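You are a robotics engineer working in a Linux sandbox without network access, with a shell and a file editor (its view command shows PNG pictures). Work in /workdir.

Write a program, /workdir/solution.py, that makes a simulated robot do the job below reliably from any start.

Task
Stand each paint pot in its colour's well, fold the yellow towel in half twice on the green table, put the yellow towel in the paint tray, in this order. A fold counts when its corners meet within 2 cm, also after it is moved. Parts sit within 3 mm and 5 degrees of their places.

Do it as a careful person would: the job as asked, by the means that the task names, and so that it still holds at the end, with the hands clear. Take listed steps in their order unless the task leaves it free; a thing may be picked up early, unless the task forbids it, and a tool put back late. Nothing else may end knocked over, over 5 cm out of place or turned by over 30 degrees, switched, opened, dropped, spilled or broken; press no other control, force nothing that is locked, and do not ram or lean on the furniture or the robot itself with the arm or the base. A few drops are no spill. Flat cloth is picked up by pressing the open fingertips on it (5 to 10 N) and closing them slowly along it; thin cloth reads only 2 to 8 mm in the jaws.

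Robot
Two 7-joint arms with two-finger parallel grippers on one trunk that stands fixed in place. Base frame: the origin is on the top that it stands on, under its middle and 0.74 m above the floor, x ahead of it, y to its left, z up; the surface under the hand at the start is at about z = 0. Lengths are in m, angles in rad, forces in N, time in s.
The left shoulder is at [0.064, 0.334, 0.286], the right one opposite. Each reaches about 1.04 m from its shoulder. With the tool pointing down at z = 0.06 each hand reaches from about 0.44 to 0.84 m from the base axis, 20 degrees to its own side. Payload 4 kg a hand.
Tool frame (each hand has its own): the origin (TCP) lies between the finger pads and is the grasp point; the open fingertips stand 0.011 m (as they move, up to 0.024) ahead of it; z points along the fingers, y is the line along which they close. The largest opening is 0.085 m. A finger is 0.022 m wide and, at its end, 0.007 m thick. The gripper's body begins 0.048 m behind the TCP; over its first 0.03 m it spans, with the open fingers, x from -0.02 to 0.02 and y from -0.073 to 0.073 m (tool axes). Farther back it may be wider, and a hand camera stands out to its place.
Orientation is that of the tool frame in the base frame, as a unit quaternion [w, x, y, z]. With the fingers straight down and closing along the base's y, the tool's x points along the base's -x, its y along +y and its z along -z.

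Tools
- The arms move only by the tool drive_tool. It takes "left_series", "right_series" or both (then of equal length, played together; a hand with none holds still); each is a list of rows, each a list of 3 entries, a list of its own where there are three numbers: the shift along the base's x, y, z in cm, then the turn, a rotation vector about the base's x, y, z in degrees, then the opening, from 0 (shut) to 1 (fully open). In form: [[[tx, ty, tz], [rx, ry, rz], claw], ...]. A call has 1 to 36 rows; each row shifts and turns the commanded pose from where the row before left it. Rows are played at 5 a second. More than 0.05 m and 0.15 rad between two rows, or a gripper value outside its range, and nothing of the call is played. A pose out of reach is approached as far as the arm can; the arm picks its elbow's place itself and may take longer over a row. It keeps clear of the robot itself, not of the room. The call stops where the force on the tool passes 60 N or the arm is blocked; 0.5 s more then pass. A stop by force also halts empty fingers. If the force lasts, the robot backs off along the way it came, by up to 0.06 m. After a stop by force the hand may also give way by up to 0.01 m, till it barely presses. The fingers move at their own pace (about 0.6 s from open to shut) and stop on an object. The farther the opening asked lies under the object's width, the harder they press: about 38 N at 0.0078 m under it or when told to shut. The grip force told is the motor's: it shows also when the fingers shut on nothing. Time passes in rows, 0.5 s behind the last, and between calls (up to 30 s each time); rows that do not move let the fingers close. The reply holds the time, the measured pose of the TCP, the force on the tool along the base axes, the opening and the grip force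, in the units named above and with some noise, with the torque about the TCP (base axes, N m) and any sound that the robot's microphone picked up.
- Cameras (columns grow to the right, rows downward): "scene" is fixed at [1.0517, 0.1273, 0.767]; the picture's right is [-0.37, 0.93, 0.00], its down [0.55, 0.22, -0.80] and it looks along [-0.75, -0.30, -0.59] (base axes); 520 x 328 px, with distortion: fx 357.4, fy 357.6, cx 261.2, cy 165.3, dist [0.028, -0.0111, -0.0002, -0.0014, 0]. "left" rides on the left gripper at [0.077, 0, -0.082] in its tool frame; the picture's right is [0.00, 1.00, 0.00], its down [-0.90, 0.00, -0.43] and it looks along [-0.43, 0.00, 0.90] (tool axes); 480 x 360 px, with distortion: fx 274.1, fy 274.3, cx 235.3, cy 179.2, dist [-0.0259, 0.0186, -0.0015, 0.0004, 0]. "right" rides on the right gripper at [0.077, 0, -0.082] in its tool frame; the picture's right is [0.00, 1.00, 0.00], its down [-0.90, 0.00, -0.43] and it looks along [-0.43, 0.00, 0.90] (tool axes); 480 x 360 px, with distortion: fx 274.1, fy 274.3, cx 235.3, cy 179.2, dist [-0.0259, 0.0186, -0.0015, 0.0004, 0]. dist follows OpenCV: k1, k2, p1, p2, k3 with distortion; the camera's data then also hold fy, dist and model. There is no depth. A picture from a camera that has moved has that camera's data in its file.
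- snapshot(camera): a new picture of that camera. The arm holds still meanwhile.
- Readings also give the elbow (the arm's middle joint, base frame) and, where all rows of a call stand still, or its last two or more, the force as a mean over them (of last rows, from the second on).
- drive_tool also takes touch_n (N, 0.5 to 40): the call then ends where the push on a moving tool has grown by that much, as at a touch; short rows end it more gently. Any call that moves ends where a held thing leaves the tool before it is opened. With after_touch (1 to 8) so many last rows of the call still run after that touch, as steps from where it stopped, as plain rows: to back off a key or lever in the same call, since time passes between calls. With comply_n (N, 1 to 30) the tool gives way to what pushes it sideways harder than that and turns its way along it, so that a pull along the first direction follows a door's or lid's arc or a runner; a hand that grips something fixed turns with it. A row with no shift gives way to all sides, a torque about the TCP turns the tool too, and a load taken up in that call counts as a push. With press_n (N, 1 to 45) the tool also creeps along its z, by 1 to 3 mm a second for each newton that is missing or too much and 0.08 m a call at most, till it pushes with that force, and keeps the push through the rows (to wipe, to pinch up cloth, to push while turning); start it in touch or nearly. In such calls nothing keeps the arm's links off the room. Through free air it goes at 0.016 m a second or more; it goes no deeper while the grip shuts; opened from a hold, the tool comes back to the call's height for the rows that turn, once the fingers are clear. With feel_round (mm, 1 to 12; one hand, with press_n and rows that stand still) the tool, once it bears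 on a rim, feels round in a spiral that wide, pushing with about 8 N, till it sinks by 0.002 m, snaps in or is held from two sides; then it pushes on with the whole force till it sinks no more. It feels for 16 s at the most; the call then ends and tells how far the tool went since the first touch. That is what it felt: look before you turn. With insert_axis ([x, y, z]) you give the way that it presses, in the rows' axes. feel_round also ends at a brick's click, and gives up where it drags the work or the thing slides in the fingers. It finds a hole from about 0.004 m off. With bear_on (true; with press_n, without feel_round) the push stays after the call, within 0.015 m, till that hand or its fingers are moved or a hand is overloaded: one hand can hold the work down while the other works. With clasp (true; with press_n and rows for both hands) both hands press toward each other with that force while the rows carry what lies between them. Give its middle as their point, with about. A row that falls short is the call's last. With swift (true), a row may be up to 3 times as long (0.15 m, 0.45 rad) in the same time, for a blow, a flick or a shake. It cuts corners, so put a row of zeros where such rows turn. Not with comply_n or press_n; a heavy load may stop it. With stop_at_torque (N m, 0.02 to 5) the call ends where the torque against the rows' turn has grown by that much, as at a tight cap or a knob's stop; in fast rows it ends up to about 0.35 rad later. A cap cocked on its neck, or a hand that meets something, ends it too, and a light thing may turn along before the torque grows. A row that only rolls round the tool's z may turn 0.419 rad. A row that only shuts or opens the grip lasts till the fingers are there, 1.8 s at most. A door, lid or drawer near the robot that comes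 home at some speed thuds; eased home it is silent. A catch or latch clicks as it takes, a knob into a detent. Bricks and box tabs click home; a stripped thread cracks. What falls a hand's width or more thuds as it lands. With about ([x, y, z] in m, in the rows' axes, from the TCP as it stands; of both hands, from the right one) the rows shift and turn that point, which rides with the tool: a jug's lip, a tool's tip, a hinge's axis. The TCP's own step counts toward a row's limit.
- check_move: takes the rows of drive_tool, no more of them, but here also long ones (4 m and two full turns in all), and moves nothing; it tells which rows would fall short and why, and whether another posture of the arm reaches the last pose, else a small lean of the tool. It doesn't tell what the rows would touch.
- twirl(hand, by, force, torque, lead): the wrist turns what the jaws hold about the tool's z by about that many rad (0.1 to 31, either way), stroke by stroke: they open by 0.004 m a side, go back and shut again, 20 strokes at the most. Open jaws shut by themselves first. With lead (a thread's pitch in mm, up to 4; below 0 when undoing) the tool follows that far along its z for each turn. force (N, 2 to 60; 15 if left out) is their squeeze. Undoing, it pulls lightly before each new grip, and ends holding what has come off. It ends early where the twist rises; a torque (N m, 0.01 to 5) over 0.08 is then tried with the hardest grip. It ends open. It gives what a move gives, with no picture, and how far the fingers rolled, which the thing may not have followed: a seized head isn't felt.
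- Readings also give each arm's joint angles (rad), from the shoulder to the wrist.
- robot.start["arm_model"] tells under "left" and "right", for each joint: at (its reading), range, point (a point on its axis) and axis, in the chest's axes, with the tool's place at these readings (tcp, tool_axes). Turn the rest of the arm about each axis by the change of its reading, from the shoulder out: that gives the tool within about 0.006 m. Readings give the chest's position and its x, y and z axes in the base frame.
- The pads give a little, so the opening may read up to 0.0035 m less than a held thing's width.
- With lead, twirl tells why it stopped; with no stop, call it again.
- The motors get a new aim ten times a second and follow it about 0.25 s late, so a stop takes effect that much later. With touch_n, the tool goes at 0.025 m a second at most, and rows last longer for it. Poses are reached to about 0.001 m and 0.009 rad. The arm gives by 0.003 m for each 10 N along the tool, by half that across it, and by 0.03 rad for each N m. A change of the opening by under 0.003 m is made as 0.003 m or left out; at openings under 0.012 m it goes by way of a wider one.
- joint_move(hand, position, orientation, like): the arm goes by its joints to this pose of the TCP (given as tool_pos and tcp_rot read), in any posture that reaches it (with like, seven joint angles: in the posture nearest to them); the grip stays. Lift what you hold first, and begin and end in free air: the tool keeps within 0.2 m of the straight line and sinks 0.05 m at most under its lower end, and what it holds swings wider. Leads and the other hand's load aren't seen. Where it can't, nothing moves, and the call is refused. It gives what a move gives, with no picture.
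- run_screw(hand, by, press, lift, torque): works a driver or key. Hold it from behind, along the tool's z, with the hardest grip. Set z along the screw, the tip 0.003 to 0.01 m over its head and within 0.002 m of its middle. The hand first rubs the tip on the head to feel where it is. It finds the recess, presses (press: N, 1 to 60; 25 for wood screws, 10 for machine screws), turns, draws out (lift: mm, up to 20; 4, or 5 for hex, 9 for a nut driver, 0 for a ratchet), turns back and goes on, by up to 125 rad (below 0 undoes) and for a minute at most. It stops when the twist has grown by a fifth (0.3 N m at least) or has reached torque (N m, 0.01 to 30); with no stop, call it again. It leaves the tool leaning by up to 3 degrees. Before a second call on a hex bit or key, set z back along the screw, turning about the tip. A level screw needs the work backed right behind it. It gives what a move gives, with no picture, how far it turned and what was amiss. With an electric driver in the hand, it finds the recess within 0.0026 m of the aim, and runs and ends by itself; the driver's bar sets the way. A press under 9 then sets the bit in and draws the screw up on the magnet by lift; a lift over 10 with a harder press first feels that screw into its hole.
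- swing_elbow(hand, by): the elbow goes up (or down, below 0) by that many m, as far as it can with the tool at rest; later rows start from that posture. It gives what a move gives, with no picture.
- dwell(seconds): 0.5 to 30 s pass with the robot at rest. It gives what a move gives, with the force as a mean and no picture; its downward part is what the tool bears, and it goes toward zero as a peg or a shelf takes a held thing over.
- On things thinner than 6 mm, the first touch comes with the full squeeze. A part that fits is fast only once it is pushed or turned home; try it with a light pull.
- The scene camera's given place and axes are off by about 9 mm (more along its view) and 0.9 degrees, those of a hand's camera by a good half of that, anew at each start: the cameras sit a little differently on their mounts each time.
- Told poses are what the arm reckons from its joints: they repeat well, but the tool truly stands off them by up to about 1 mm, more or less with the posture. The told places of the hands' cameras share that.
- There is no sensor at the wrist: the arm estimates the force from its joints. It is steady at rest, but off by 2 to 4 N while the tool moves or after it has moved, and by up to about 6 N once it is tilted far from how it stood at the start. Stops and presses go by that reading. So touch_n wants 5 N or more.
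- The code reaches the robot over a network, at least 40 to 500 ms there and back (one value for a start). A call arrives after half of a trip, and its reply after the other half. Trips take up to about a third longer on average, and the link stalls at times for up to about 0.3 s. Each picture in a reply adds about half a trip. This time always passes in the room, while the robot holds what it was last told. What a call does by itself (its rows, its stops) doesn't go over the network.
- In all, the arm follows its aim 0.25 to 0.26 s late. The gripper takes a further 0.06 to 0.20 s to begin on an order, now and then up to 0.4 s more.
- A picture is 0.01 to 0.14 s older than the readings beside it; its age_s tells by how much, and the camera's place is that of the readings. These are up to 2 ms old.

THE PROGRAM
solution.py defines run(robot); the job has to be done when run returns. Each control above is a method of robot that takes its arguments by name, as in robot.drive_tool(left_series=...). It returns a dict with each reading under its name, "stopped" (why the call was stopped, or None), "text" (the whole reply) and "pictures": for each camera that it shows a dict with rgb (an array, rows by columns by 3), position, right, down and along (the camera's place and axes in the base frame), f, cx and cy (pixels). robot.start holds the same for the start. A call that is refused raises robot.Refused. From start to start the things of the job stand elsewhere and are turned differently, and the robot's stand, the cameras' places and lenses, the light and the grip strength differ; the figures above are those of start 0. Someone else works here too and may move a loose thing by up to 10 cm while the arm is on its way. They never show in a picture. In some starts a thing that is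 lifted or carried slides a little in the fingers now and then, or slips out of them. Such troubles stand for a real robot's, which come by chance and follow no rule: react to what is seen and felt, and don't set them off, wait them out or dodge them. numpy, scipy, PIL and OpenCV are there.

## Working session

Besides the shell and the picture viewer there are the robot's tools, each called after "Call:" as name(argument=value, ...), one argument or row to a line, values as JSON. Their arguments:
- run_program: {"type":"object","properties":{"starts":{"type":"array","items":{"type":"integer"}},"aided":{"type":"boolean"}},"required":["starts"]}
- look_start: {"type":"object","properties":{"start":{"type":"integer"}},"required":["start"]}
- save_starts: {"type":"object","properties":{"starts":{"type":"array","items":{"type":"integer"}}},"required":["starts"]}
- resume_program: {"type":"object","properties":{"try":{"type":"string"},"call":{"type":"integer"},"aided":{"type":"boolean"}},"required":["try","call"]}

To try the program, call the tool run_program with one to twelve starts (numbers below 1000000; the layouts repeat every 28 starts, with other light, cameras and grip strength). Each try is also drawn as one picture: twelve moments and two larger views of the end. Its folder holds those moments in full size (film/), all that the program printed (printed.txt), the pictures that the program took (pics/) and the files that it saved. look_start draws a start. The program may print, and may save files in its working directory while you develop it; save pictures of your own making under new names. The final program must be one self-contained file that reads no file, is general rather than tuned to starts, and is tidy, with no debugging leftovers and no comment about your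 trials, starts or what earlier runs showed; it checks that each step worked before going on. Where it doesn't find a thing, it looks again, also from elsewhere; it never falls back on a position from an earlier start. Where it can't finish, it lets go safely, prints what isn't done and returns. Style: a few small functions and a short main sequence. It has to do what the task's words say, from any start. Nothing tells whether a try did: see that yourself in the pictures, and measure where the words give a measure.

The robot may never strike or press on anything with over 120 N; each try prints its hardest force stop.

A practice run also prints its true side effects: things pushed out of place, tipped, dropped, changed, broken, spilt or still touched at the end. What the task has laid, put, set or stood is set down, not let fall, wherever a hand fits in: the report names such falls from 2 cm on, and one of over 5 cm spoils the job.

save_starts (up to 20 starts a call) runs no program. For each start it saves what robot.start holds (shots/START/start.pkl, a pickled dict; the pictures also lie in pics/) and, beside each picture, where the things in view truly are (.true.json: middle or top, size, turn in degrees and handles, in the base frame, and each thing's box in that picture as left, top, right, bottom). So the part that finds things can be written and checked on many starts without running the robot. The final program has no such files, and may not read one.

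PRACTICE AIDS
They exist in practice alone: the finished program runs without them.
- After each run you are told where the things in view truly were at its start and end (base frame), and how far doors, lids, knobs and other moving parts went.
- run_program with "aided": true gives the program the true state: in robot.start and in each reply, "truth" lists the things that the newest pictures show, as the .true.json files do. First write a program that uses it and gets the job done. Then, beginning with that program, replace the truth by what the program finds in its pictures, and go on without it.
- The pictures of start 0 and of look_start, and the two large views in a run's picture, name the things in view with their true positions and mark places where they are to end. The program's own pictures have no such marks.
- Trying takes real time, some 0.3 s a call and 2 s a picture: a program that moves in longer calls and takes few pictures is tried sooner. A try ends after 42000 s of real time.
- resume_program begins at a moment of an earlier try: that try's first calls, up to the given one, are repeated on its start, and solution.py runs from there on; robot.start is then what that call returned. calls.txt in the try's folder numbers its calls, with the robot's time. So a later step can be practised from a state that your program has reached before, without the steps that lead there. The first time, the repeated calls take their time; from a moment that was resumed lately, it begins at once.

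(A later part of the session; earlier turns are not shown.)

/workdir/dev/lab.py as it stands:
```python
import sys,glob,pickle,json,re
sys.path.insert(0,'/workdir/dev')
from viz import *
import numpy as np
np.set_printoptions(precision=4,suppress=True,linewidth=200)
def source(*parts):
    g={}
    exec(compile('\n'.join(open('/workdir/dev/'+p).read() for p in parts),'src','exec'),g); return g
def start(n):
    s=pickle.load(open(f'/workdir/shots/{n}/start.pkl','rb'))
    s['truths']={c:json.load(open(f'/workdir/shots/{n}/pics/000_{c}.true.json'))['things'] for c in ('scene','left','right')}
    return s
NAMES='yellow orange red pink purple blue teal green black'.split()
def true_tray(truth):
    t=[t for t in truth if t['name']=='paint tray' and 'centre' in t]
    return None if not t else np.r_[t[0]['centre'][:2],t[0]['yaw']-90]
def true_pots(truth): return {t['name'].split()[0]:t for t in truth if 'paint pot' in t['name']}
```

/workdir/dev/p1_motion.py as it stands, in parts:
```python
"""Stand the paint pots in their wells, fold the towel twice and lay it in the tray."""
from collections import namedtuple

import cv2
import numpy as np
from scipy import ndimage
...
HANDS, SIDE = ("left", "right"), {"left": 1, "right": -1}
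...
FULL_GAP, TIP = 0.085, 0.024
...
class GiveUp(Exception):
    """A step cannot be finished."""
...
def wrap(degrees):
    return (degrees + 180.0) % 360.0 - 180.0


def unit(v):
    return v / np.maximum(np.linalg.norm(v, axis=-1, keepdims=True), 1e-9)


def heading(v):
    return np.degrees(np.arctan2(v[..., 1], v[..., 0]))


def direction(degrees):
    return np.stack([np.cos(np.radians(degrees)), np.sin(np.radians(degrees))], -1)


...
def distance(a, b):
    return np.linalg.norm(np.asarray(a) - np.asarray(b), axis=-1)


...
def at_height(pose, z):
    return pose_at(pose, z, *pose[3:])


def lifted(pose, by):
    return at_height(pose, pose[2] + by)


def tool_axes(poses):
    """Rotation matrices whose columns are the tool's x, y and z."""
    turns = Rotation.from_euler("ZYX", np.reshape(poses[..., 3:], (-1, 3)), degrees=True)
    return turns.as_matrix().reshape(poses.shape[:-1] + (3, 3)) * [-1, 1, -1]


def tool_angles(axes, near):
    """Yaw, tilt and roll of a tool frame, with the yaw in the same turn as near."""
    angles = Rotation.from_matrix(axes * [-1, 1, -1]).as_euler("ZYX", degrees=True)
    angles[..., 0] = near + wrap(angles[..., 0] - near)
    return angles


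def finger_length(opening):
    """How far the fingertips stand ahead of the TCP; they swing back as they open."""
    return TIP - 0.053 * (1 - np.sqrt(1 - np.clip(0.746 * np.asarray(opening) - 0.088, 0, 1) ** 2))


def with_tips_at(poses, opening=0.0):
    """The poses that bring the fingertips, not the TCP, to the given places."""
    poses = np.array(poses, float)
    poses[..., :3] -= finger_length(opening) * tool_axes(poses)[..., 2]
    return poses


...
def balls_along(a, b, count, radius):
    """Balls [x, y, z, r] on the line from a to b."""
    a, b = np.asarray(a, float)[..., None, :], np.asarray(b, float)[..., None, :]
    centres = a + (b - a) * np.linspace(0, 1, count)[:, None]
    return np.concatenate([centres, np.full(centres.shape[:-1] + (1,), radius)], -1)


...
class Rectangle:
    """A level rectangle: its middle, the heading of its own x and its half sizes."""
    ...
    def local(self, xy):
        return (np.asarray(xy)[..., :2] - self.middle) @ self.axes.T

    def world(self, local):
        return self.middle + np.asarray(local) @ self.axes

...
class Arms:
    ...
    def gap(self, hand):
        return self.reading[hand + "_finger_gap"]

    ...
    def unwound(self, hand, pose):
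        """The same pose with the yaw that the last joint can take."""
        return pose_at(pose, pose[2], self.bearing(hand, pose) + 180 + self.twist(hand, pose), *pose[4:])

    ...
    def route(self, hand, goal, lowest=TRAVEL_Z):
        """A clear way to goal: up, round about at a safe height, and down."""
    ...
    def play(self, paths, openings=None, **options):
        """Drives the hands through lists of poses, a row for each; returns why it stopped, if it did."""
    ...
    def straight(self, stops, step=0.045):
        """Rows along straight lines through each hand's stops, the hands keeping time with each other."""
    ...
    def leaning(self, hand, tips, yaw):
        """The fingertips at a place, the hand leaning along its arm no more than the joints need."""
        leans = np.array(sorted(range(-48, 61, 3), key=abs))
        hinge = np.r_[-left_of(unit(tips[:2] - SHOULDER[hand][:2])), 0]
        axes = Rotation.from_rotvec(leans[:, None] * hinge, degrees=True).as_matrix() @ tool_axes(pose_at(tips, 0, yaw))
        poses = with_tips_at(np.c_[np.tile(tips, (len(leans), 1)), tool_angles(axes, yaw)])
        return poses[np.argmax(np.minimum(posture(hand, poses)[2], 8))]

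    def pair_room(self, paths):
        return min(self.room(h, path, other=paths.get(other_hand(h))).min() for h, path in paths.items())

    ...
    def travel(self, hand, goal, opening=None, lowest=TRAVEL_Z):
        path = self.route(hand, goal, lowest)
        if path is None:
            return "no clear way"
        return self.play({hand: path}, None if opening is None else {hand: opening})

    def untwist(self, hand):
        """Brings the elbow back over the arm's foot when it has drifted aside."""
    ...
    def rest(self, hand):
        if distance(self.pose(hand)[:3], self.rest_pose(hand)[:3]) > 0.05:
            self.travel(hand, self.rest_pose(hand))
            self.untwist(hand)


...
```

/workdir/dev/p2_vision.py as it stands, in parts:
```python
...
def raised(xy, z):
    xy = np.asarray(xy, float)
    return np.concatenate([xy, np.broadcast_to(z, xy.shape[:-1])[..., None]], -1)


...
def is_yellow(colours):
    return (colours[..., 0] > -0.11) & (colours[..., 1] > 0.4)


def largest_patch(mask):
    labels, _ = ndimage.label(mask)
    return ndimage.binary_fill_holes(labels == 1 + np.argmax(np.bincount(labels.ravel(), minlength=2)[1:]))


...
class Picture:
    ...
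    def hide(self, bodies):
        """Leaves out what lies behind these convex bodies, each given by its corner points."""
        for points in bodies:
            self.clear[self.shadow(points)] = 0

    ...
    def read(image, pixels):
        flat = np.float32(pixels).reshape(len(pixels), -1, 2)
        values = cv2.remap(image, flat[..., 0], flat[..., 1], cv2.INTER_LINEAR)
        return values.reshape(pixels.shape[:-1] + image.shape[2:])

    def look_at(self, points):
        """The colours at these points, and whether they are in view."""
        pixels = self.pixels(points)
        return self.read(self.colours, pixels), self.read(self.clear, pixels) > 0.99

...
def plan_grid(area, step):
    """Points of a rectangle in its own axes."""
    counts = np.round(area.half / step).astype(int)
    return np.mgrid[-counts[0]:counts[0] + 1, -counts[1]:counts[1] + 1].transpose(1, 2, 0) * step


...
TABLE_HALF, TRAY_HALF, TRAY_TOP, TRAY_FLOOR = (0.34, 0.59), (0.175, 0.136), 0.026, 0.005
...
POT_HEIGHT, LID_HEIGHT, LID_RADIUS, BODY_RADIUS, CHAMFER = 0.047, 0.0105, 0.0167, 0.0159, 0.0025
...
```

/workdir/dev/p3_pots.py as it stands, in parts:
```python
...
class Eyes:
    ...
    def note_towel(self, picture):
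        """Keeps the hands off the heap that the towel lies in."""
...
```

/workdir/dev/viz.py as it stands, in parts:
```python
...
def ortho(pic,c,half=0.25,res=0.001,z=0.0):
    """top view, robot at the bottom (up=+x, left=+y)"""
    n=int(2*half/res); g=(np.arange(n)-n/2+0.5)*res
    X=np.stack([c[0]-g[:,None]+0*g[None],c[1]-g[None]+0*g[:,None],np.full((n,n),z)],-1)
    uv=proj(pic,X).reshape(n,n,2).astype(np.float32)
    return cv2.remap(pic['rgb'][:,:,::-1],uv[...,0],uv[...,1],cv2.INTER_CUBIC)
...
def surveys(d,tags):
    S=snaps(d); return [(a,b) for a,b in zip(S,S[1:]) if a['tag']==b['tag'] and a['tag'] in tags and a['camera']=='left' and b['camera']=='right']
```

```bash
cd /workdir; cat > dev/p4_towel.py <<'E'


# ---------------------------------------------------------------- the towel: seeing and moving it

# Places on the bench are [u, v]: u runs outward from the table's front edge and v along it, to the robot's left.
# A hand leans outward about that edge and splays, away from the other hand, along it.

SIZES = np.array([[0.395, 0.295], [0.295, 0.1975], [0.1975, 0.1475]])
CELL, BENCH_DEPTH, LAYER = 0.002, 0.375, 0.001
OVERHANG, GRIP_DEPTH, LEAN, SPLAY = 0.022, 0.02, 27, 10
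PRESS_OPENING, PRESS_FORCE = 0.15, 7


class Mishap(Exception):
    """A step with the towel has gone wrong and may be tried anew."""


def towel_in(picture, points):
    """For a grid of points: which show the towel, which its white stripes, and which are in view."""
    colours, seen = picture.look_at(points)
    yellow = ndimage.binary_opening(is_yellow(colours) & seen)
    bright = seen & (colours[..., 0] > -0.14) & (colours[..., 2] > -0.25)
    towel = yellow | (bright & ndimage.binary_dilation(yellow, iterations=8))
    return np.array([towel, towel & (colours[..., 1] < 0.3), seen])


class Outline:
    """The towel from above, as the bench's places that it covers."""

    def __init__(self, grid, towel, white):
        covered = largest_patch(towel)
        self.points, self.white = grid[covered], white[covered]
        self.share = len(self.points) * CELL ** 2 / SIZES[0].prod()

    def farthest(self, way):
        return self.points[np.argmax(self.points @ way)]

    def pin(self, way, inset=0.027):
        """A place for a fingertip just inside the farthest point."""
        point = self.farthest(way)
        return point + inset * unit(self.points[distance(self.points, point) < 0.05].mean(0) - point)

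    def is_corner(self, point):
        """False where the outline is too blunt for a corner that lies flat."""
        return np.sum(distance(self.points, point) < 0.02) * CELL ** 2 < 0.37 * np.pi * 0.02 ** 2

    def box(self, yaw=0):
        """The smallest rectangle round the towel, its x axis near yaw."""
        turn = cv2.minAreaRect(np.float32(self.points))[2]
        frame = Rectangle([0, 0], yaw + (turn - yaw + 45) % 90 - 45, [0, 0])
        low, high = frame.local(self.points).min(0), frame.local(self.points).max(0)
        return Rectangle(frame.world((low + high) / 2), wrap(frame.yaw), (high - low + CELL) / 2)

    def end(self, box):
        """The left and the right corner at the end of a box."""
        return np.array([self.farthest([1, SIDE[hand]] @ box.axes) for hand in HANDS])

    def overhang(self, v):
        return self.points[np.abs(self.points[:, 1] - v) < 0.008, 0].max(initial=-1) + CELL / 2

    def has_clean_hem(self, box):
        """True if the end of the box is a short side of the towel with nothing of it tucked away."""
        corners = self.end(box)
        hem = Rectangle(corners.mean(0), heading(corners[0] - corners[1]) - 90, [0, 0]).local(self.points)[:, 0]
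        whole = abs(2 * box.half[0] - SIZES[0, 0]) < 0.01 or self.white[hem > -0.007].mean() > 0.5
        return (whole and all(map(self.is_corner, corners)) and hem.max() < 0.012
                and abs(distance(*corners) - SIZES[0, 1] + 0.003) < 0.011)

    def is_folded(self, folds, slack=0.016):
        """True if the towel fills a rectangle of the size that so many folds leave."""
        size = np.sort(2 * self.box().half)[::-1]
        return np.abs(size - SIZES[folds]).max() < slack and self.share * 2 ** folds > 0.92


class Bench:
    """The stretch of the table's front edge where both hands work on the towel."""

    def __init__(self, arms, eyes):
        self.arms, self.eyes = arms, eyes
        self.edge = Rectangle(arms.table.world([TABLE_HALF[0], 0]), arms.table.yaw, [0, 0])
        self.edge.middle = self.edge.world([0, -self.edge.middle[1] / self.edge.axes[1, 1]])
        self.edge.middle = self.edge.world([0, self.beside_tray(0.19)])
        rim = raised(eyes.tray.corners(), TRAY_TOP / 2)
        arms.things["tray"] = balls_along(rim, np.roll(rim, 1, 0), 18, 0.012).reshape(-1, 4)
        self.towel_v = self.edge.local(arms.things.pop("towel")).mean(0)[1]

    def beside_tray(self, radius):
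        """The v nearest to 0 that is this far from the tray."""
        side, sides = np.sign(self.arms.table.local(self.eyes.tray.middle)[1]), self.edge.local(self.eyes.tray.corners())
        return side * min((side * sides[:, 1]).min() - radius, 0)

    def poses(self, hand, tips, leans, splays, opening=0.0):
        """Poses with the fingertips' middle at [u, v, z] that close across the table's edge, the camera outside."""
        tips, yaw = np.asarray(tips, float), self.edge.yaw - 90 * SIDE[hand]
        leans, splays = np.broadcast_arrays(np.atleast_1d(leans), splays)
        axes = Rotation.from_euler("ZYZY", np.c_[0 * leans + self.edge.yaw, leans][:, :0], degrees=True) if False else None
        turns = Rotation.from_rotvec(leans[:, None] * raised(self.edge.axes[1], 0), degrees=True).as_matrix()
        angles = tool_angles(turns @ tool_axes(np.outer(-splays, [0, 0, 0, 0, 1, 0]) + [0, 0, 0, yaw, 0, 0]), yaw)
        places = np.broadcast_to(raised(self.edge.world(tips[..., :2]), tips[..., 2]), angles.shape)
        return with_tips_at(np.c_[places, angles], opening)

    def stance(self, hand, tips, lean, splay, opening=0.0):
        """The lean and splay nearest to the given ones that the arm can take there."""
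        changes = np.mgrid[-60:61:4, -40:41:4].reshape(2, -1).T
        stances = changes[np.argsort(np.hypot(*changes.T))] + [lean, splay]
        room = self.arms.room(hand, self.poses(hand, tips, *stances.T, opening), opening, other=False)
        return stances[np.argmax(np.minimum(room, 0.004))]

    def pose(self, hand, tips, lean, splay=SPLAY):
        return self.poses(hand, tips, *self.stance(hand, tips, lean, splay))[0]

    def tips(self, hand):
        return np.r_[self.edge.local(self.arms.tips(hand)), self.arms.tips(hand)[2]]

    def go(self, goals, opening):
        """Takes both empty hands to their goals, together if there is room for that."""
        arms = self.arms
        paths = {hand: arms.route(hand, goal, 0.12) for hand, goal in goals.items()}
        if all(path is not None for path in paths.values()):
            count = max(map(len, paths.values()))
            paths = {hand: path[np.minimum(np.arange(count), len(path) - 1)] for hand, path in paths.items()}
            if arms.pair_room(paths) > 0 and not arms.play(paths, dict.fromkeys(HANDS, opening)):
                return
        for attempt in range(3):
            for hand in HANDS * (attempt == 2):
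                arms.rest(hand)
            if not any([arms.travel(hand, goal, opening, 0.12) for hand, goal in goals.items()]):
                return
        raise Mishap("the hands found no way to the towel")

    def move(self, stops, step=0.04, **options):
        """Moves both hands along straight lines."""
        paths = self.arms.straight(stops, step)
        stopped = "no room for the hands" if self.arms.pair_room(paths) < -0.02 else self.arms.play(paths, **options)
        if stopped:
            raise Mishap(stopped)

    def lead(self, *stops, step=0.04):
        """Leads the hands abreast, as far apart as they are, through stops of [u, v, z, lean]."""
        half = distance(*[self.tips(hand)[:2] for hand in HANDS]) / 2
        self.move({hand: [self.pose(hand, [u, v + SIDE[hand] * half, z], lean) for u, v, z, lean in stops]
                   for hand in HANDS}, step)

    def views(self, grid, z=0.002, hidden=()):
        views = [self.eyes.picture(hand) for hand in HANDS]
        for picture in views:
            picture.hide(hidden)
        return [towel_in(picture, raised(self.edge.world(grid), z)) for picture in views]

    def grid(self, v):
        return plan_grid(Rectangle([0, 0], 0, [0.3, 0.37]), CELL) + [-0.18, v]

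    def look_down(self, v):
        self.go({hand: self.pose(hand, [-0.11, v + SIDE[hand] * 0.185, 0.27], 10, 0) for hand in HANDS}, 1.0)
        for hand in HANDS:
            self.arms.untwist(hand)

    def survey(self):
        """The towel's outline, each half from the hand camera on its side."""
        tray = [np.vstack([raised(self.eyes.tray.corners(), z) for z in (0, TRAY_FLOOR + POT_HEIGHT)])]
        for _ in range(3):
            v, grid = self.towel_v, self.grid(self.towel_v)
            self.look_down(v)
            left, right = self.views(grid, hidden=tray)
            outline = Outline(grid, *np.where(left[2] & ((grid[..., 1] > v) | ~right[2]), left, right)[:2])
            if outline.share < 0.08:
                self.eyes.note_towel(self.eyes.picture("scene"))
                seen = self.edge.local(self.arms.things.pop("towel"))
            else:
                seen = outline.points
            if len(seen):
                self.towel_v = (seen[:, 1].min() + seen[:, 1].max()) / 2
            if outline.share >= 0.08 and abs(self.towel_v - v) < 0.085:
                return outline
        raise GiveUp("the towel was not found on the table")

    def stroke_poses(self, hand, stroke):
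        """The ways for a hand to lead its fingertips through rows of [u, v, turn]."""
        arms, z = self.arms, 0.005 + finger_length(PRESS_OPENING) - TIP
        ways = [np.array([arms.unwound(hand, arms.leaning(hand, raised(self.edge.world(row[:2]), z), yaw + row[2]))
                          for row in stroke]) for yaw in range(0, 360, 30)]
        return [poses for poses in ways if np.abs(np.diff(poses[:, 3])).max() < 90
                and arms.room(hand, poses, PRESS_OPENING, other=False).min() > 0]

    def slide(self, strokes):
        """Presses the left and the right fingertips on the towel and draws them along; False if they have no room."""
        arms, strokes = self.arms, np.array(strokes, float)
        counts = np.abs(np.diff(strokes, axis=1) / [0.09, 0.09, 15]).max((0, 2)).astype(int) + 1
        ways = [self.stroke_poses(hand, np.vstack([stroke[:1], *map(arms.line, stroke, stroke[1:], counts)]))
                for hand, stroke in zip(HANDS, strokes)]
        pairs = [(sum(abs(poses[0, 3] - arms.pose(hand)[3]) / 90 + np.abs(poses[:, 4:]).mean() / 5
                      for hand, poses in zip(HANDS, pair)) - 50 * min(room, 0.02), dict(zip(HANDS, pair)))
                 for pair in product(*ways) if (room := arms.room(HANDS[0], pair[0], PRESS_OPENING, other=pair[1]).min()) > 0]
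        if not pairs:
            return False
        paths = min(pairs, key=lambda pair: pair[0])[1]
        self.go({hand: at_height(path[0], 0.11) for hand, path in paths.items()}, PRESS_OPENING)
        self.move({hand: path[:1] for hand, path in paths.items()}, 0.025)
        arms.play({hand: np.array([arms.pose(hand)] * 3) for hand in HANDS}, press_n=PRESS_FORCE)
        rows = arms.straight({hand: path[1:] + (arms.pose(hand) - path[0]) * [0, 0, 1, 0, 0, 0]
                              for hand, path in paths.items()}, 0.025)
        for _ in range(3):
            if not arms.play(rows, press_n=PRESS_FORCE):
                break
            rows = arms.straight({hand: [at_height(path[-1], arms.pose(hand)[2])] for hand, path in paths.items()}, 0.025)
        self.lift_off(0)
        self.towel_v = strokes[:, -1, 1].mean()
        return True

    def lift_off(self, way):
        """Raises the hands from the towel, slanting outward (way 1) or inward (-1)."""
        step = np.r_[0.035 * way * self.edge.axes[0], 0.035, 0, 0, 0]
        stops = {hand: self.arms.pose(hand) + step for hand in HANDS}
        for _ in range(3):
            if not self.arms.play(self.arms.straight({hand: [stop, at_height(stop, max(stop[2] + 0.02, 0.1))]
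                                                      for hand, stop in stops.items()}, 0.025)):
                break

    def shift(self, box, places):
        """Slides the towel as a whole, from its box through places of [u, v, yaw] for that box."""
        places, (length, width) = np.array([box.place(), *places]), box.half - [0.05, 0.02]
        ahead, aside = min(length, 0.078), min(width, 0.078)
        for left, right in (([length - 0.025, width], [length - 0.025, -width]), ([0, width], [0, -width]),
                            ([-ahead, aside], [ahead, -aside]), ([ahead, aside], [-ahead, -aside])):
            strokes = np.array([[np.r_[Rectangle(place[:2], place[2], box.half).world(pin), place[2] - box.yaw]
                                 for place in places] for pin in (left, right)])
            abreast = np.abs(heading(strokes[0] - strokes[1]) - 90).max() < 62
            if abreast and strokes[..., 0].max() < -0.018 and self.slide(strokes):
                return
        raise Mishap("the hands have no room to slide the towel")

    def scoop_rows(self, hand, v, overhang, layers):
        """Poses and openings that take the outer finger down past the hem, in under it and up, and then shut."""
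        lean, splay = self.stance(hand, [overhang - 0.025, v, 0.085], LEAN, SPLAY, 1.0)
        outward, droop = direction(-lean), 0.003 * (overhang / 0.022) ** 2
        top = layers * LAYER + 0.004 + 0.011 * abs(np.sin(np.radians(splay)))
        low = max(-droop - 0.018 * outward[0], top + 0.003 + FULL_GAP * outward[1])
        under = max(overhang - 0.004 + (low + droop) * np.tan(np.radians(lean)), 0.005)
        rows = [(overhang + 0.01, 0.05, 1), (overhang + 0.01, low, 1), (under, low, 1), (0.005, top, 1)]
        rows += [(0.005, top, opening) for opening in np.linspace(1, 0, 10)[1:]]
        middles = [(np.array([u, z]) - opening * FULL_GAP / 2 * outward, opening) for u, z, opening in rows]
        return np.array([self.arms.unwound(hand, self.poses(hand, [u, v, z], lean, splay, opening)[0])
                         for (u, z), opening in middles])

    def scoop(self, outline, inset, layers):
        """Grips the side of the towel that hangs over the table's edge, this far in from its corners."""
        places = outline.end(outline.box())[:, 1] + [-inset, inset]
        rows = {hand: self.scoop_rows(hand, v, outline.overhang(v), layers) for hand, v in zip(HANDS, places)}
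        self.go({hand: poses[0] for hand, poses in rows.items()}, 1.0)
        self.move({hand: poses[1:2] for hand, poses in rows.items()}, 0.025)
        self.move({hand: poses[2:4] for hand, poses in rows.items()}, 0.007)
        openings = np.r_[np.linspace(1, 0, 10)[1:], 0, 0, 0]
        self.arms.play({hand: np.vstack([poses[3:], poses[-1], poses[-1]]) for hand, poses in rows.items()},
                       dict.fromkeys(HANDS, openings))
        self.check_grip()

    def holding(self):
        return [self.arms.opening[hand] == 0 and 0.0008 < self.arms.gap(hand) < 0.016 for hand in HANDS]

    def check_grip(self):
        if not all(self.holding()):
            raise Mishap("the towel is not in both hands")

    def release(self, way):
        """Lets go so that the gripped hem falls outward (way 1) or inward (-1)."""
        self.arms.play({hand: np.array([lifted(self.arms.pose(hand), 0.002)] * 2) for hand in HANDS},
                       dict.fromkeys(HANDS, 0.3))
        self.lift_off(way)

    def put_down(self):
        """Lays whatever the hands still hold on the bench."""
        if any(self.holding()) and min(self.tips(hand)[2] for hand in HANDS) > 0.02:
            for stop in [(-0.16, 0, max(self.tips(HANDS[0])[2], 0.25), 0), (-0.25, 0, 0.025, 0)] * 2:
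                with suppress(Mishap):
                    self.lead(stop)
            self.towel_v = 0
        self.release(0)

    def corners_ahead(self, way):
        """The corners that lie on the table ahead of the hands, and whether they lie flat."""
        grid, corners, flat = self.grid(0), [], True
        for hand, (towel, white, _) in zip(HANDS, self.views(grid)):
            outline = Outline(grid, towel & (way * (grid[..., 0] - self.tips(hand)[0]) > 0.015), white)
            if outline.share < 0.003:
                raise Mishap("the towel's lower half is not where it should be")
            corners.append(outline.farthest([way, SIDE[hand]]) + np.array([way, SIDE[hand]]) * CELL)
            flat &= outline.is_corner(corners[-1] - np.array([way, SIDE[hand]]) * CELL)
        return np.array(corners), flat

    def lay_on(self, corners, way, layers):
        """Brings the held corners onto these and lets go."""
        half = distance(*[self.tips(hand)[:2] for hand in HANDS]) / 2
        hem = Rectangle(corners.mean(0), heading(corners[0] - corners[1]) - 90, [0, 0])
        self.move({hand: [self.pose(hand, np.r_[hem.world([-way * GRIP_DEPTH, SIDE[hand] * half]), 0.009 + layers * LAYER],
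                                    way * LEAN)] for hand in HANDS}, 0.015)
        self.check_grip()
        self.release(way)


# ---------------------------------------------------------------- the towel: spreading, folding and putting away

def pull_apart(bench, outline, way):
    """Draws two opposite ends of the towel as far apart as its diagonal is long."""
    corners = np.array([[-way * 0.125, 0.178], [way * 0.125, -0.178]])
    goals = corners + [-0.165, bench.beside_tray(0.255)]
    for scatter in np.arange(12) * 5:
        pins = [outline.pin(direction(heading(corner) + bench.arms.random.normal(0, scatter))) for corner in corners]
        if bench.slide(raised(np.stack([pins, goals], 1), 0)):
            return


def draw_over_edge(bench, outline):
    """Pushes the towel by its rear corners till it hangs from the table's edge, and draws it back up."""
    ahead = max(np.ptp(outline.points[:, 0]) - 0.33, 0)
    for scatter in np.arange(12) * 5:
        pins = np.array([outline.pin(direction(135 * SIDE[hand] + bench.arms.random.normal(0, scatter))) for hand in HANDS])
        pins += ahead * unit(outline.points.mean(0) - pins)
        sides = bench.beside_tray(0.255) + np.clip(distance(*pins) / 2 + 0.008, 0.08, 0.182) * np.array([1, -1])
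        if bench.slide([[[*pin, 0], [-0.024, v, 0], [-0.29, v, 0]] for pin, v in zip(pins, sides)]):
            return


def short_ends(outline):
    """The boxes that end at the towel's short sides, a clean and then a whiter hem first."""
    box = max((outline.box(yaw) for yaw in (0, 90)), key=lambda box: box.half[0])
    return sorted((box, outline.box(box.yaw + 180)), key=lambda end: (
        not outline.has_clean_hem(end), -outline.white[end.local(outline.points)[:, 0] > end.half[0] - 0.012].mean()))


def spread(bench):
    """Spreads the towel till it lies open; gives its outline."""
    for passes in range(7):
        outline = bench.survey()
        if outline.share > 0.85 and (passes > 2 or outline.share > 0.92 and outline.has_clean_hem(short_ends(outline)[0])):
            return outline
        pull_apart(bench, outline, (-1) ** passes)
        draw_over_edge(bench, bench.survey())
    raise Mishap("the towel does not spread")


def bring_to_edge(bench, outline, yaw, overhang=OVERHANG, beyond=0.0):
    """Slides the towel's side that faces yaw just over the table's edge, at first beyond that; gives the outline."""
    for _ in range(6):
        box = outline.box(yaw)
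        corners = outline.end(box)
        if not beyond and abs(corners[:, 1].mean()) < 0.02 and all(
                abs(outline.overhang(v) - overhang) < 0.005 for v in corners[:, 1] + [-0.025, 0.025]):
            return outline
        if abs(box.yaw) < 20:
            front = np.array([[outline.overhang(v), v] for v in corners[:, 1] + [-0.025, 0.025]])
            box = Rectangle(box.middle, heading(front[0] - front[1]) - 90, box.half)
            length, places = box.local(front)[0, 0], []
        else:
            length, radius = box.half[0], np.linalg.norm(box.half)
            spot = [-min(radius, BENCH_DEPTH - radius), bench.beside_tray(radius + 0.01)]
            places = [[*spot, box.yaw - np.clip(box.yaw, -105, 105) * part] for part in np.linspace(0, 1, 8)]
        yaw = places[-1][2] if places else 0
        if abs(yaw) < 1:
            places += [[overhang + more - length, 0, 0] for more in ([beyond, 0] if beyond else [0])]
            beyond = 0
        bench.shift(box, places)
        outline = bench.survey()
    raise Mishap("the towel does not come to the table's edge")


def first_fold(bench):
    """Takes the towel by a short side, lets it hang, draws it back onto the table and folds it forward."""
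    outline = spread(bench)
    for yaw, beyond in ((short_ends(outline)[0].yaw, 0.07), (0, 0.14), (180, 0.07), (0, 0.14)):
        outline = bring_to_edge(bench, outline, yaw, beyond=beyond)
        if outline.has_clean_hem(outline.box()):
            break
    else:
        raise Mishap("neither short side of the towel lies flat")
    bench.scoop(outline, 0.03, 1)
    free = SIZES[0, 0] - GRIP_DEPTH
    bench.lead((0, 0, 0.05, LEAN / 2))
    for _ in range(3):
        bench.lead((-0.03, 0, 0.7 * free, 0), (0, 0, free + 0.01, 0), (0.035, 0, free, 0), (0.035, 0, free - 0.06, 0))
        bench.lead((-0.12, 0, 0.26, 0), (-0.29, 0, 0.19, 10), (-0.27, 0, 0.145, 10), (-0.19, 0, 0.13, 10),
                   (-0.125, 0, 0.085, 10))
        corners, flat = bench.corners_ahead(1)
        if flat:
            break
    bench.lay_on(corners, 1, 1)


def second_fold(bench):
    """Turns the towel so that its hems lie to the left, and folds the side at the table's edge backward."""
    bench.scoop(bring_to_edge(bench, bench.survey(), -90), 0.015, 2)
    bench.lead((0.01, 0, 0.04, LEAN), (0.03, 0, 0.11, 10), (-0.03, 0, 0.115, 0), (-0.095, 0, 0.08, 0), step=0.025)
    bench.lay_on(bench.corners_ahead(-1)[0], -1, 2)


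def into_tray(bench):
    """Turns the hems to the table's edge, carries the towel by them and lays it along the tray."""
    bench.scoop(bring_to_edge(bench, bench.survey(), 90, OVERHANG + 0.004), 0.015, 4)
    (u, v), free, half = bench.edge.local(bench.eyes.tray.world([0, 0.02])), SIZES[2, 0] - GRIP_DEPTH, SIZES[2, 1] / 2

    def laying(way):
        start = u + way * (SIZES[2, 0] / 2 - GRIP_DEPTH) - way * free
        return [(start + way * along, v, z, way * lean) for along, z, lean in (
            (-0.02, 0.27, 0), (-0.02, free + 0.03, 0), (0.04, free - 0.02, 0), (0.125, 0.07, 15), (free, 0.018, LEAN))]

    def strain(way):
        return sum(distance(bench.stance(hand, [u, v + SIDE[hand] * half, z], lean, SPLAY), [lean, SPLAY])
                   for hand in HANDS for u, v, z, lean in laying(way))

    way = min((1, -1), key=strain)
    bench.lead((0, 0, 0.05, LEAN / 2), (-0.04, 0, 0.15, 0), (-0.08, 0, 0.27, 0), laying(way)[0], step=0.03)
    bench.check_grip()
    bench.lead(*laying(way)[1:], step=0.025)
    bench.release(way)
E
python3 - <<'E'
s=open('/workdir/dev/p4_towel.py').read()
s=s.replace('''        axes = Rotation.from_euler("ZYZY", np.c_[0 * leans + self.edge.yaw, leans][:, :0], degrees=True) if False else None
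''','')
open('/workdir/dev/p4_towel.py','w').write(s)
s=open('/workdir/dev/p1_motion.py').read()
s=s.replace("from collections import namedtuple\n","from collections import namedtuple\nfrom contextlib import suppress\nfrom itertools import product\n")
open('/workdir/dev/p1_motion.py','w').write(s)
E
cat > dev/t_outline.py <<'E'
from t_bundle import *
g=source('p1_motion.py','p2_vision.py','p3_pots.py','p4_towel.py'); globals().update(g)
def outline_of(a,b):
    tr=true_tray(a['truth']); tr=true_tray(b['truth']) if tr is None else tr
    if tr is None: tr=TR
    tray=Rectangle(tr[:2],tr[2],TRAY_HALF); edge=Rectangle(tray.world([.205,0]),tr[2],[0,0])
    v=edge.local((np.array(a['reading']['left_tool_pos'])+a['reading']['right_tool_pos'])/2)[1]; G=Bench.grid(None,v); out=[]
    for s in (a,b):
        p=picture(s,np.zeros(6)); p.hide([np.vstack([raised(tray.corners(),z) for z in(0,.052)])]); out.append(towel_in(p,raised(edge.world(G),.002)))
    l,r=out; M=np.where(l[2]&((G[...,1]>v)|~r[2]),l,r)
    return Outline(G,*M[:2]),edge,M
if __name__=='__main__':
    ims=[]
    for d in sorted(glob.glob('runs/015_start*')):
        n=int(d.split('start')[1]); TR=true_tray(start(n%28)['truths']['scene'])
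        for a,b in surveys(d,('hung','placed','fold1','turned','fold2')):
            o,edge,M=outline_of(a,b); t=towel(b) or towel(a); c=edge.local(np.array(t['own_corners']))
            ends=short_ends(o); box=o.box()
            fill=lambda p:np.sum(distance(o.points,p)<.02)*CELL**2/(np.pi*.02**2)
            print(n,a['tag'],'share %.2f'%o.share,(2*box.half).round(3),[(int(e.yaw),bool(o.has_clean_hem(e)),round(distance(*o.end(e)),3).item(),[(round(fill(p),2).item(),int(np.argmin(distance(c,p))),int(1000*distance(c,p).min())) for p in o.end(e)]) for e in ends] if o.share>.7 else (o.is_folded(1),o.is_folded(2)))
            ims.append(np.uint8(np.stack([M[1]*255,M[0]*255,M[0]*255],-1)+(M[2]&~M[0])[...,None]*60)[::-2,::-2].copy())
    cv2.imwrite('viz/a.png',grid(ims,10))
E
python3 dev/t_outline.py
```

```text
1 hung share 0.66 [0.313 0.352] (np.False_, np.False_)
1 hung share 0.96 [0.314 0.393] [(-87, True, 0.284, [(0.3, 0, 8), (0.32, 3, 15)]), (92, True, 0.292, [(0.35, 2, 3), (0.32, 1, 6)])]
1 placed share 0.95 [0.299 0.399] [(91, True, 0.292, [(0.31, 2, 5), (0.31, 1, 6)]), (-88, False, 0.274, [(0.32, 0, 8), (0.32, 3, 14)])]
1 fold1 share 0.45 [0.144 0.398] (np.False_, np.False_)
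1 turned share 0.36 [0.194 0.333] (np.False_, np.False_)
1 fold2 share 0.38 [0.194 0.351] (np.False_, np.False_)
10 hung share 0.73 [0.304 0.378] [(-90, False, 0.298, [(0.3, 0, 8), (0.36, 3, 23)]), (90, False, 0.187, [(0.34, 2, 12), (0.46, 1, 99)])]
10 hung share 1.01 [0.306 0.408] [(-93, True, 0.296, [(0.3, 0, 6), (0.34, 3, 9)]), (86, False, 0.284, [(0.31, 2, 7), (0.33, 1, 0)])]
10 placed share 0.96 [0.288 0.409] [(-91, False, 0.28, [(0.32, 0, 16), (0.33, 3, 8)]), (88, False, 0.282, [(0.3, 2, 4), (0.3, 1, 3)])]
10 fold1 share 0.44 [0.148 0.404] (np.False_, np.False_)
10 turned share 0.43 [0.402 0.136] (np.False_, np.False_)
14 hung share 0.62 [0.334 0.33 ] (np.False_, np.False_)
14 hung share 0.88 [0.31  0.375] [(-79, False, 0.253, [(0.34, 0, 12), (0.3, 3, 8)]), (100, False, 0.292, [(0.36, 2, 15), (0.3, 1, 15)])]
14 placed share 0.89 [0.299 0.379] [(-86, False, 0.271, [(0.31, 0, 3), (0.32, 3, 9)]), (93, False, 0.291, [(0.35, 2, 14), (0.32, 1, 17)])]
15 hung share 0.92 [0.309 0.394] [(-91, True, 0.291, [(0.3, 0, 6), (0.33, 3, 10)]), (88, True, 0.282, [(0.33, 2, 16), (0.34, 1, 5)])]
15 placed share 0.89 [0.289 0.384] [(-89, False, 0.276, [(0.32, 0, 5), (0.33, 3, 11)]), (90, False, 0.282, [(0.32, 2, 14), (0.31, 1, 18)])]
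15 hung share 0.97 [0.302 0.39 ] [(-90, True, 0.29, [(0.3, 0, 6), (0.33, 3, 9)]), (90, True, 0.298, [(0.31, 2, 14), (0.28, 1, 18)])]
15 placed share 0.95 [0.305 0.387] [(-87, True, 0.286, [(0.28, 0, 3), (0.32, 3, 9)]), (92, True, 0.298, [(0.32, 2, 15), (0.33, 1, 20)])]
22 hung share 0.59 [0.287 0.374] (np.False_, np.False_)
22 hung share 1.00 [0.299 0.404] [(-88, True, 0.288, [(0.32, 0, 7), (0.33, 3, 8)]), (91, True, 0.286, [(0.32, 2, 7), (0.33, 1, 4)])]
22 placed share 0.95 [0.284 0.408] [(-89, False, 0.278, [(0.3, 0, 10), (0.34, 3, 11)]), (90, False, 0.28, [(0.33, 2, 7), (0.28, 1, 6)])]
22 fold1 share 0.39 [0.117 0.408] (np.False_, np.False_)
22 turned share 0.30 [0.165 0.327] (np.False_, np.False_)
22 fold2 share 0.19 [0.179 0.204] (np.False_, np.False_)
24 hung share 0.94 [0.31  0.403] [(-100, False, 0.216, [(0.32, 0, 5), (0.36, 3, 60)]), (79, False, 0.301, [(0.27, 2, 7), (0.32, 1, 1)])]
24 placed share 0.91 [0.298 0.407] [(-88, False, 0.21, [(0.27, 0, 6), (0.35, 3, 63)]), (91, False, 0.292, [(0.33, 2, 1), (0.32, 1, 2)])]
24 fold1 share 0.51 [0.16 0.4 ] (np.False_, np.False_)
24 turned share 0.50 [0.411 0.154] (np.False_, np.False_)
24 fold2 share 0.26 [0.21  0.155] (np.False_, np.True_)
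25 hung share 0.64 [0.296 0.379] (np.False_, np.False_)
25 hung share 0.94 [0.303 0.392] [(101, True, 0.284, [(0.32, 2, 17), (0.28, 1, 6)]), (-78, False, 0.266, [(0.36, 0, 17), (0.3, 3, 4)])]
25 placed share 0.95 [0.294 0.404] [(90, True, 0.286, [(0.28, 2, 4), (0.29, 1, 2)]), (-90, False, 0.278, [(0.32, 0, 17), (0.29, 3, 3)])]
25 fold1 share 0.46 [0.148 0.401] (np.False_, np.False_)
25 turned share 0.44 [0.403 0.137] (np.False_, np.False_)
25 fold2 share 0.25 [0.214 0.161] (np.False_, np.False_)
27 hung share 0.54 [0.318 0.338] (np.False_, np.False_)
3 hung share 0.78 [0.306 0.385] [(-92, False, 0.28, [(0.31, 0, 4), (0.43, 3, 16)]), (87, False, 0.284, [(0.3, 2, 8), (0.35, 1, 1)])]
3 placed share 0.89 [0.276 0.392] [(-90, False, 0.267, [(0.32, 0, 12), (0.38, 3, 14)]), (90, False, 0.266, [(0.31, 2, 9), (0.33, 1, 5)])]
3 hung share 1.00 [0.305 0.396] [(87, True, 0.288, [(0.31, 2, 9), (0.32, 1, 7)]), (-92, False, 0.297, [(0.28, 0, 4), (0.41, 3, 13)])]
3 placed share 0.94 [0.288 0.397] [(90, True, 0.286, [(0.33, 2, 10), (0.28, 1, 6)]), (-89, False, 0.282, [(0.33, 0, 3), (0.39, 3, 11)])]
3 fold1 share 0.40 [0.134 0.398] (np.False_, np.False_)
3 turned share 0.43 [0.393 0.157] (np.False_, np.False_)
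3 fold2 share 0.29 [0.207 0.183] (np.False_, np.False_)
5 hung share 0.84 [0.316 0.37 ] [(-92, True, 0.294, [(0.3, 0, 1), (0.34, 3, 1)]), (87, False, 0.294, [(0.34, 2, 11), (0.33, 1, 7)])]
5 placed share 0.91 [0.302 0.38 ] [(-89, False, 0.28, [(0.29, 0, 5), (0.33, 3, 3)]), (90, False, 0.29, [(0.34, 2, 9), (0.35, 1, 12)])]
5 hung share 0.95 [0.305 0.382] [(-91, True, 0.288, [(0.32, 0, 4), (0.31, 3, 1)]), (88, False, 0.294, [(0.35, 2, 11), (0.3, 1, 10)])]
5 placed share 0.93 [0.305 0.379] [(-88, True, 0.284, [(0.29, 0, 5), (0.31, 3, 2)]), (91, False, 0.296, [(0.33, 2, 11), (0.33, 1, 13)])]
8 hung share 0.88 [0.313 0.39 ] [(-88, True, 0.289, [(0.28, 0, 1), (0.35, 3, 7)]), (91, True, 0.292, [(0.29, 2, 23), (0.32, 1, 12)])]
8 placed share 0.81 [0.276 0.386] [(-87, False, 0.272, [(0.3, 0, 8), (0.3, 3, 4)]), (92, False, 0.267, [(0.28, 2, 22), (0.22, 1, 18)])]
8 fold1 share 0.38 [0.128 0.404] (np.False_, np.False_)
8 turned share 0.36 [0.427 0.115] (np.False_, np.False_)
8 fold2 share 0.24 [0.177 0.228] (np.False_, np.False_)
9 hung share 0.84 [0.321 0.372] [(-88, True, 0.289, [(0.31, 0, 4), (0.36, 3, 7)]), (91, False, 0.298, [(0.29, 2, 21), (0.3, 1, 18)])]
9 placed share 0.88 [0.3   0.386] [(91, True, 0.292, [(0.33, 2, 21), (0.32, 1, 18)]), (-88, False, 0.258, [(0.29, 0, 8), (0.32, 3, 5)])]
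9 hung share 0.97 [0.31  0.392] [(-90, True, 0.29, [(0.29, 0, 1), (0.33, 3, 4)]), (90, True, 0.3, [(0.32, 2, 22), (0.33, 1, 21)])]
9 placed share 0.89 [0.303 0.387] [(92, True, 0.294, [(0.32, 2, 22), (0.32, 1, 19)]), (-87, False, 0.254, [(0.32, 0, 8), (0.35, 3, 6)])]
```

View /workdir/viz/a.png

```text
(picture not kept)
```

```bash
cd /workdir
python3 - <<'E'
s=open('/workdir/dev/p4_towel.py').read()
s=s.replace("ndimage.binary_dilation(yellow, iterations=8))","ndimage.maximum_filter(yellow, 19))")
s=s.replace("v + SIDE[hand] * 0.185, 0.27]","v + SIDE[hand] * 0.155, 0.27]")
s=s.replace('''        whole = abs(2 * box.half[0] - SIZES[0, 0]) < 0.01 or self.white[hem > -0.007].mean() > 0.5
''','''        plain = self.white[hem > -0.027].mean() < 0.1 and 2 * box.half[0] > SIZES[0, 0] - 0.008
        whole = plain or self.white[hem > -0.007].mean() > 0.5
''')
open('/workdir/dev/p4_towel.py','w').write(s)
E
cat > /tmp/v.py <<'E'
import sys; sys.path.insert(0,'/workdir/dev')
import t_outline as T
from t_outline import *
ims=[]
for n,k in ((1,1),(15,0),(10,1),(3,1),(9,1),(25,1)):
    T.TR=true_tray(start(n)['truths']['scene']); a,b=surveys(f'runs/015_start{n}',('hung',))[k]; o,edge,M=outline_of(a,b); c=np.array((towel(b) or towel(a))['own_corners'])
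    for i in (0,3,2,1):
        s=b if i in(0,3) else a; im=ortho(s['pic'],c[i,:2],0.04,0.00033,0.002).copy()
        for p in edge.world(o.points):
            q=120-(p-c[i,:2])[::-1]/0.00033
            if (q>0).all() and (q<240).all(): cv2.circle(im,tuple(np.int32(q)),0,(255,0,0),-1)
        cv2.circle(im,(121,121),3,(0,0,255),-1); cv2.putText(im,f'{n} c{i}',(3,14),0,.5,(255,255,255),1); ims.append(im)
    print(n,[(int(e.yaw),bool(o.has_clean_hem(e)),round(distance(*o.end(e)),3).item()) for e in short_ends(o)],np.round([distance(c[i],c[i-1]) for i in range(4)],3))
cv2.imwrite('viz/a.png',grid(ims,8))
E
python3 /tmp/v.py
```

```text
1 [(-87, True, 0.284), (92, True, 0.292)] [0.291 0.381 0.292 0.371]
15 [(-91, True, 0.291), (88, True, 0.282)] [0.295 0.388 0.282 0.33 ]
10 [(-93, True, 0.296), (86, True, 0.284)] [0.295 0.389 0.291 0.387]
3 [(87, True, 0.288), (-92, False, 0.297)] [0.28  0.389 0.293 0.377]
9 [(-90, True, 0.29), (90, False, 0.3)] [0.293 0.356 0.298 0.356]
25 [(100, True, 0.284), (-79, False, 0.266)] [0.281 0.376 0.293 0.358]
```

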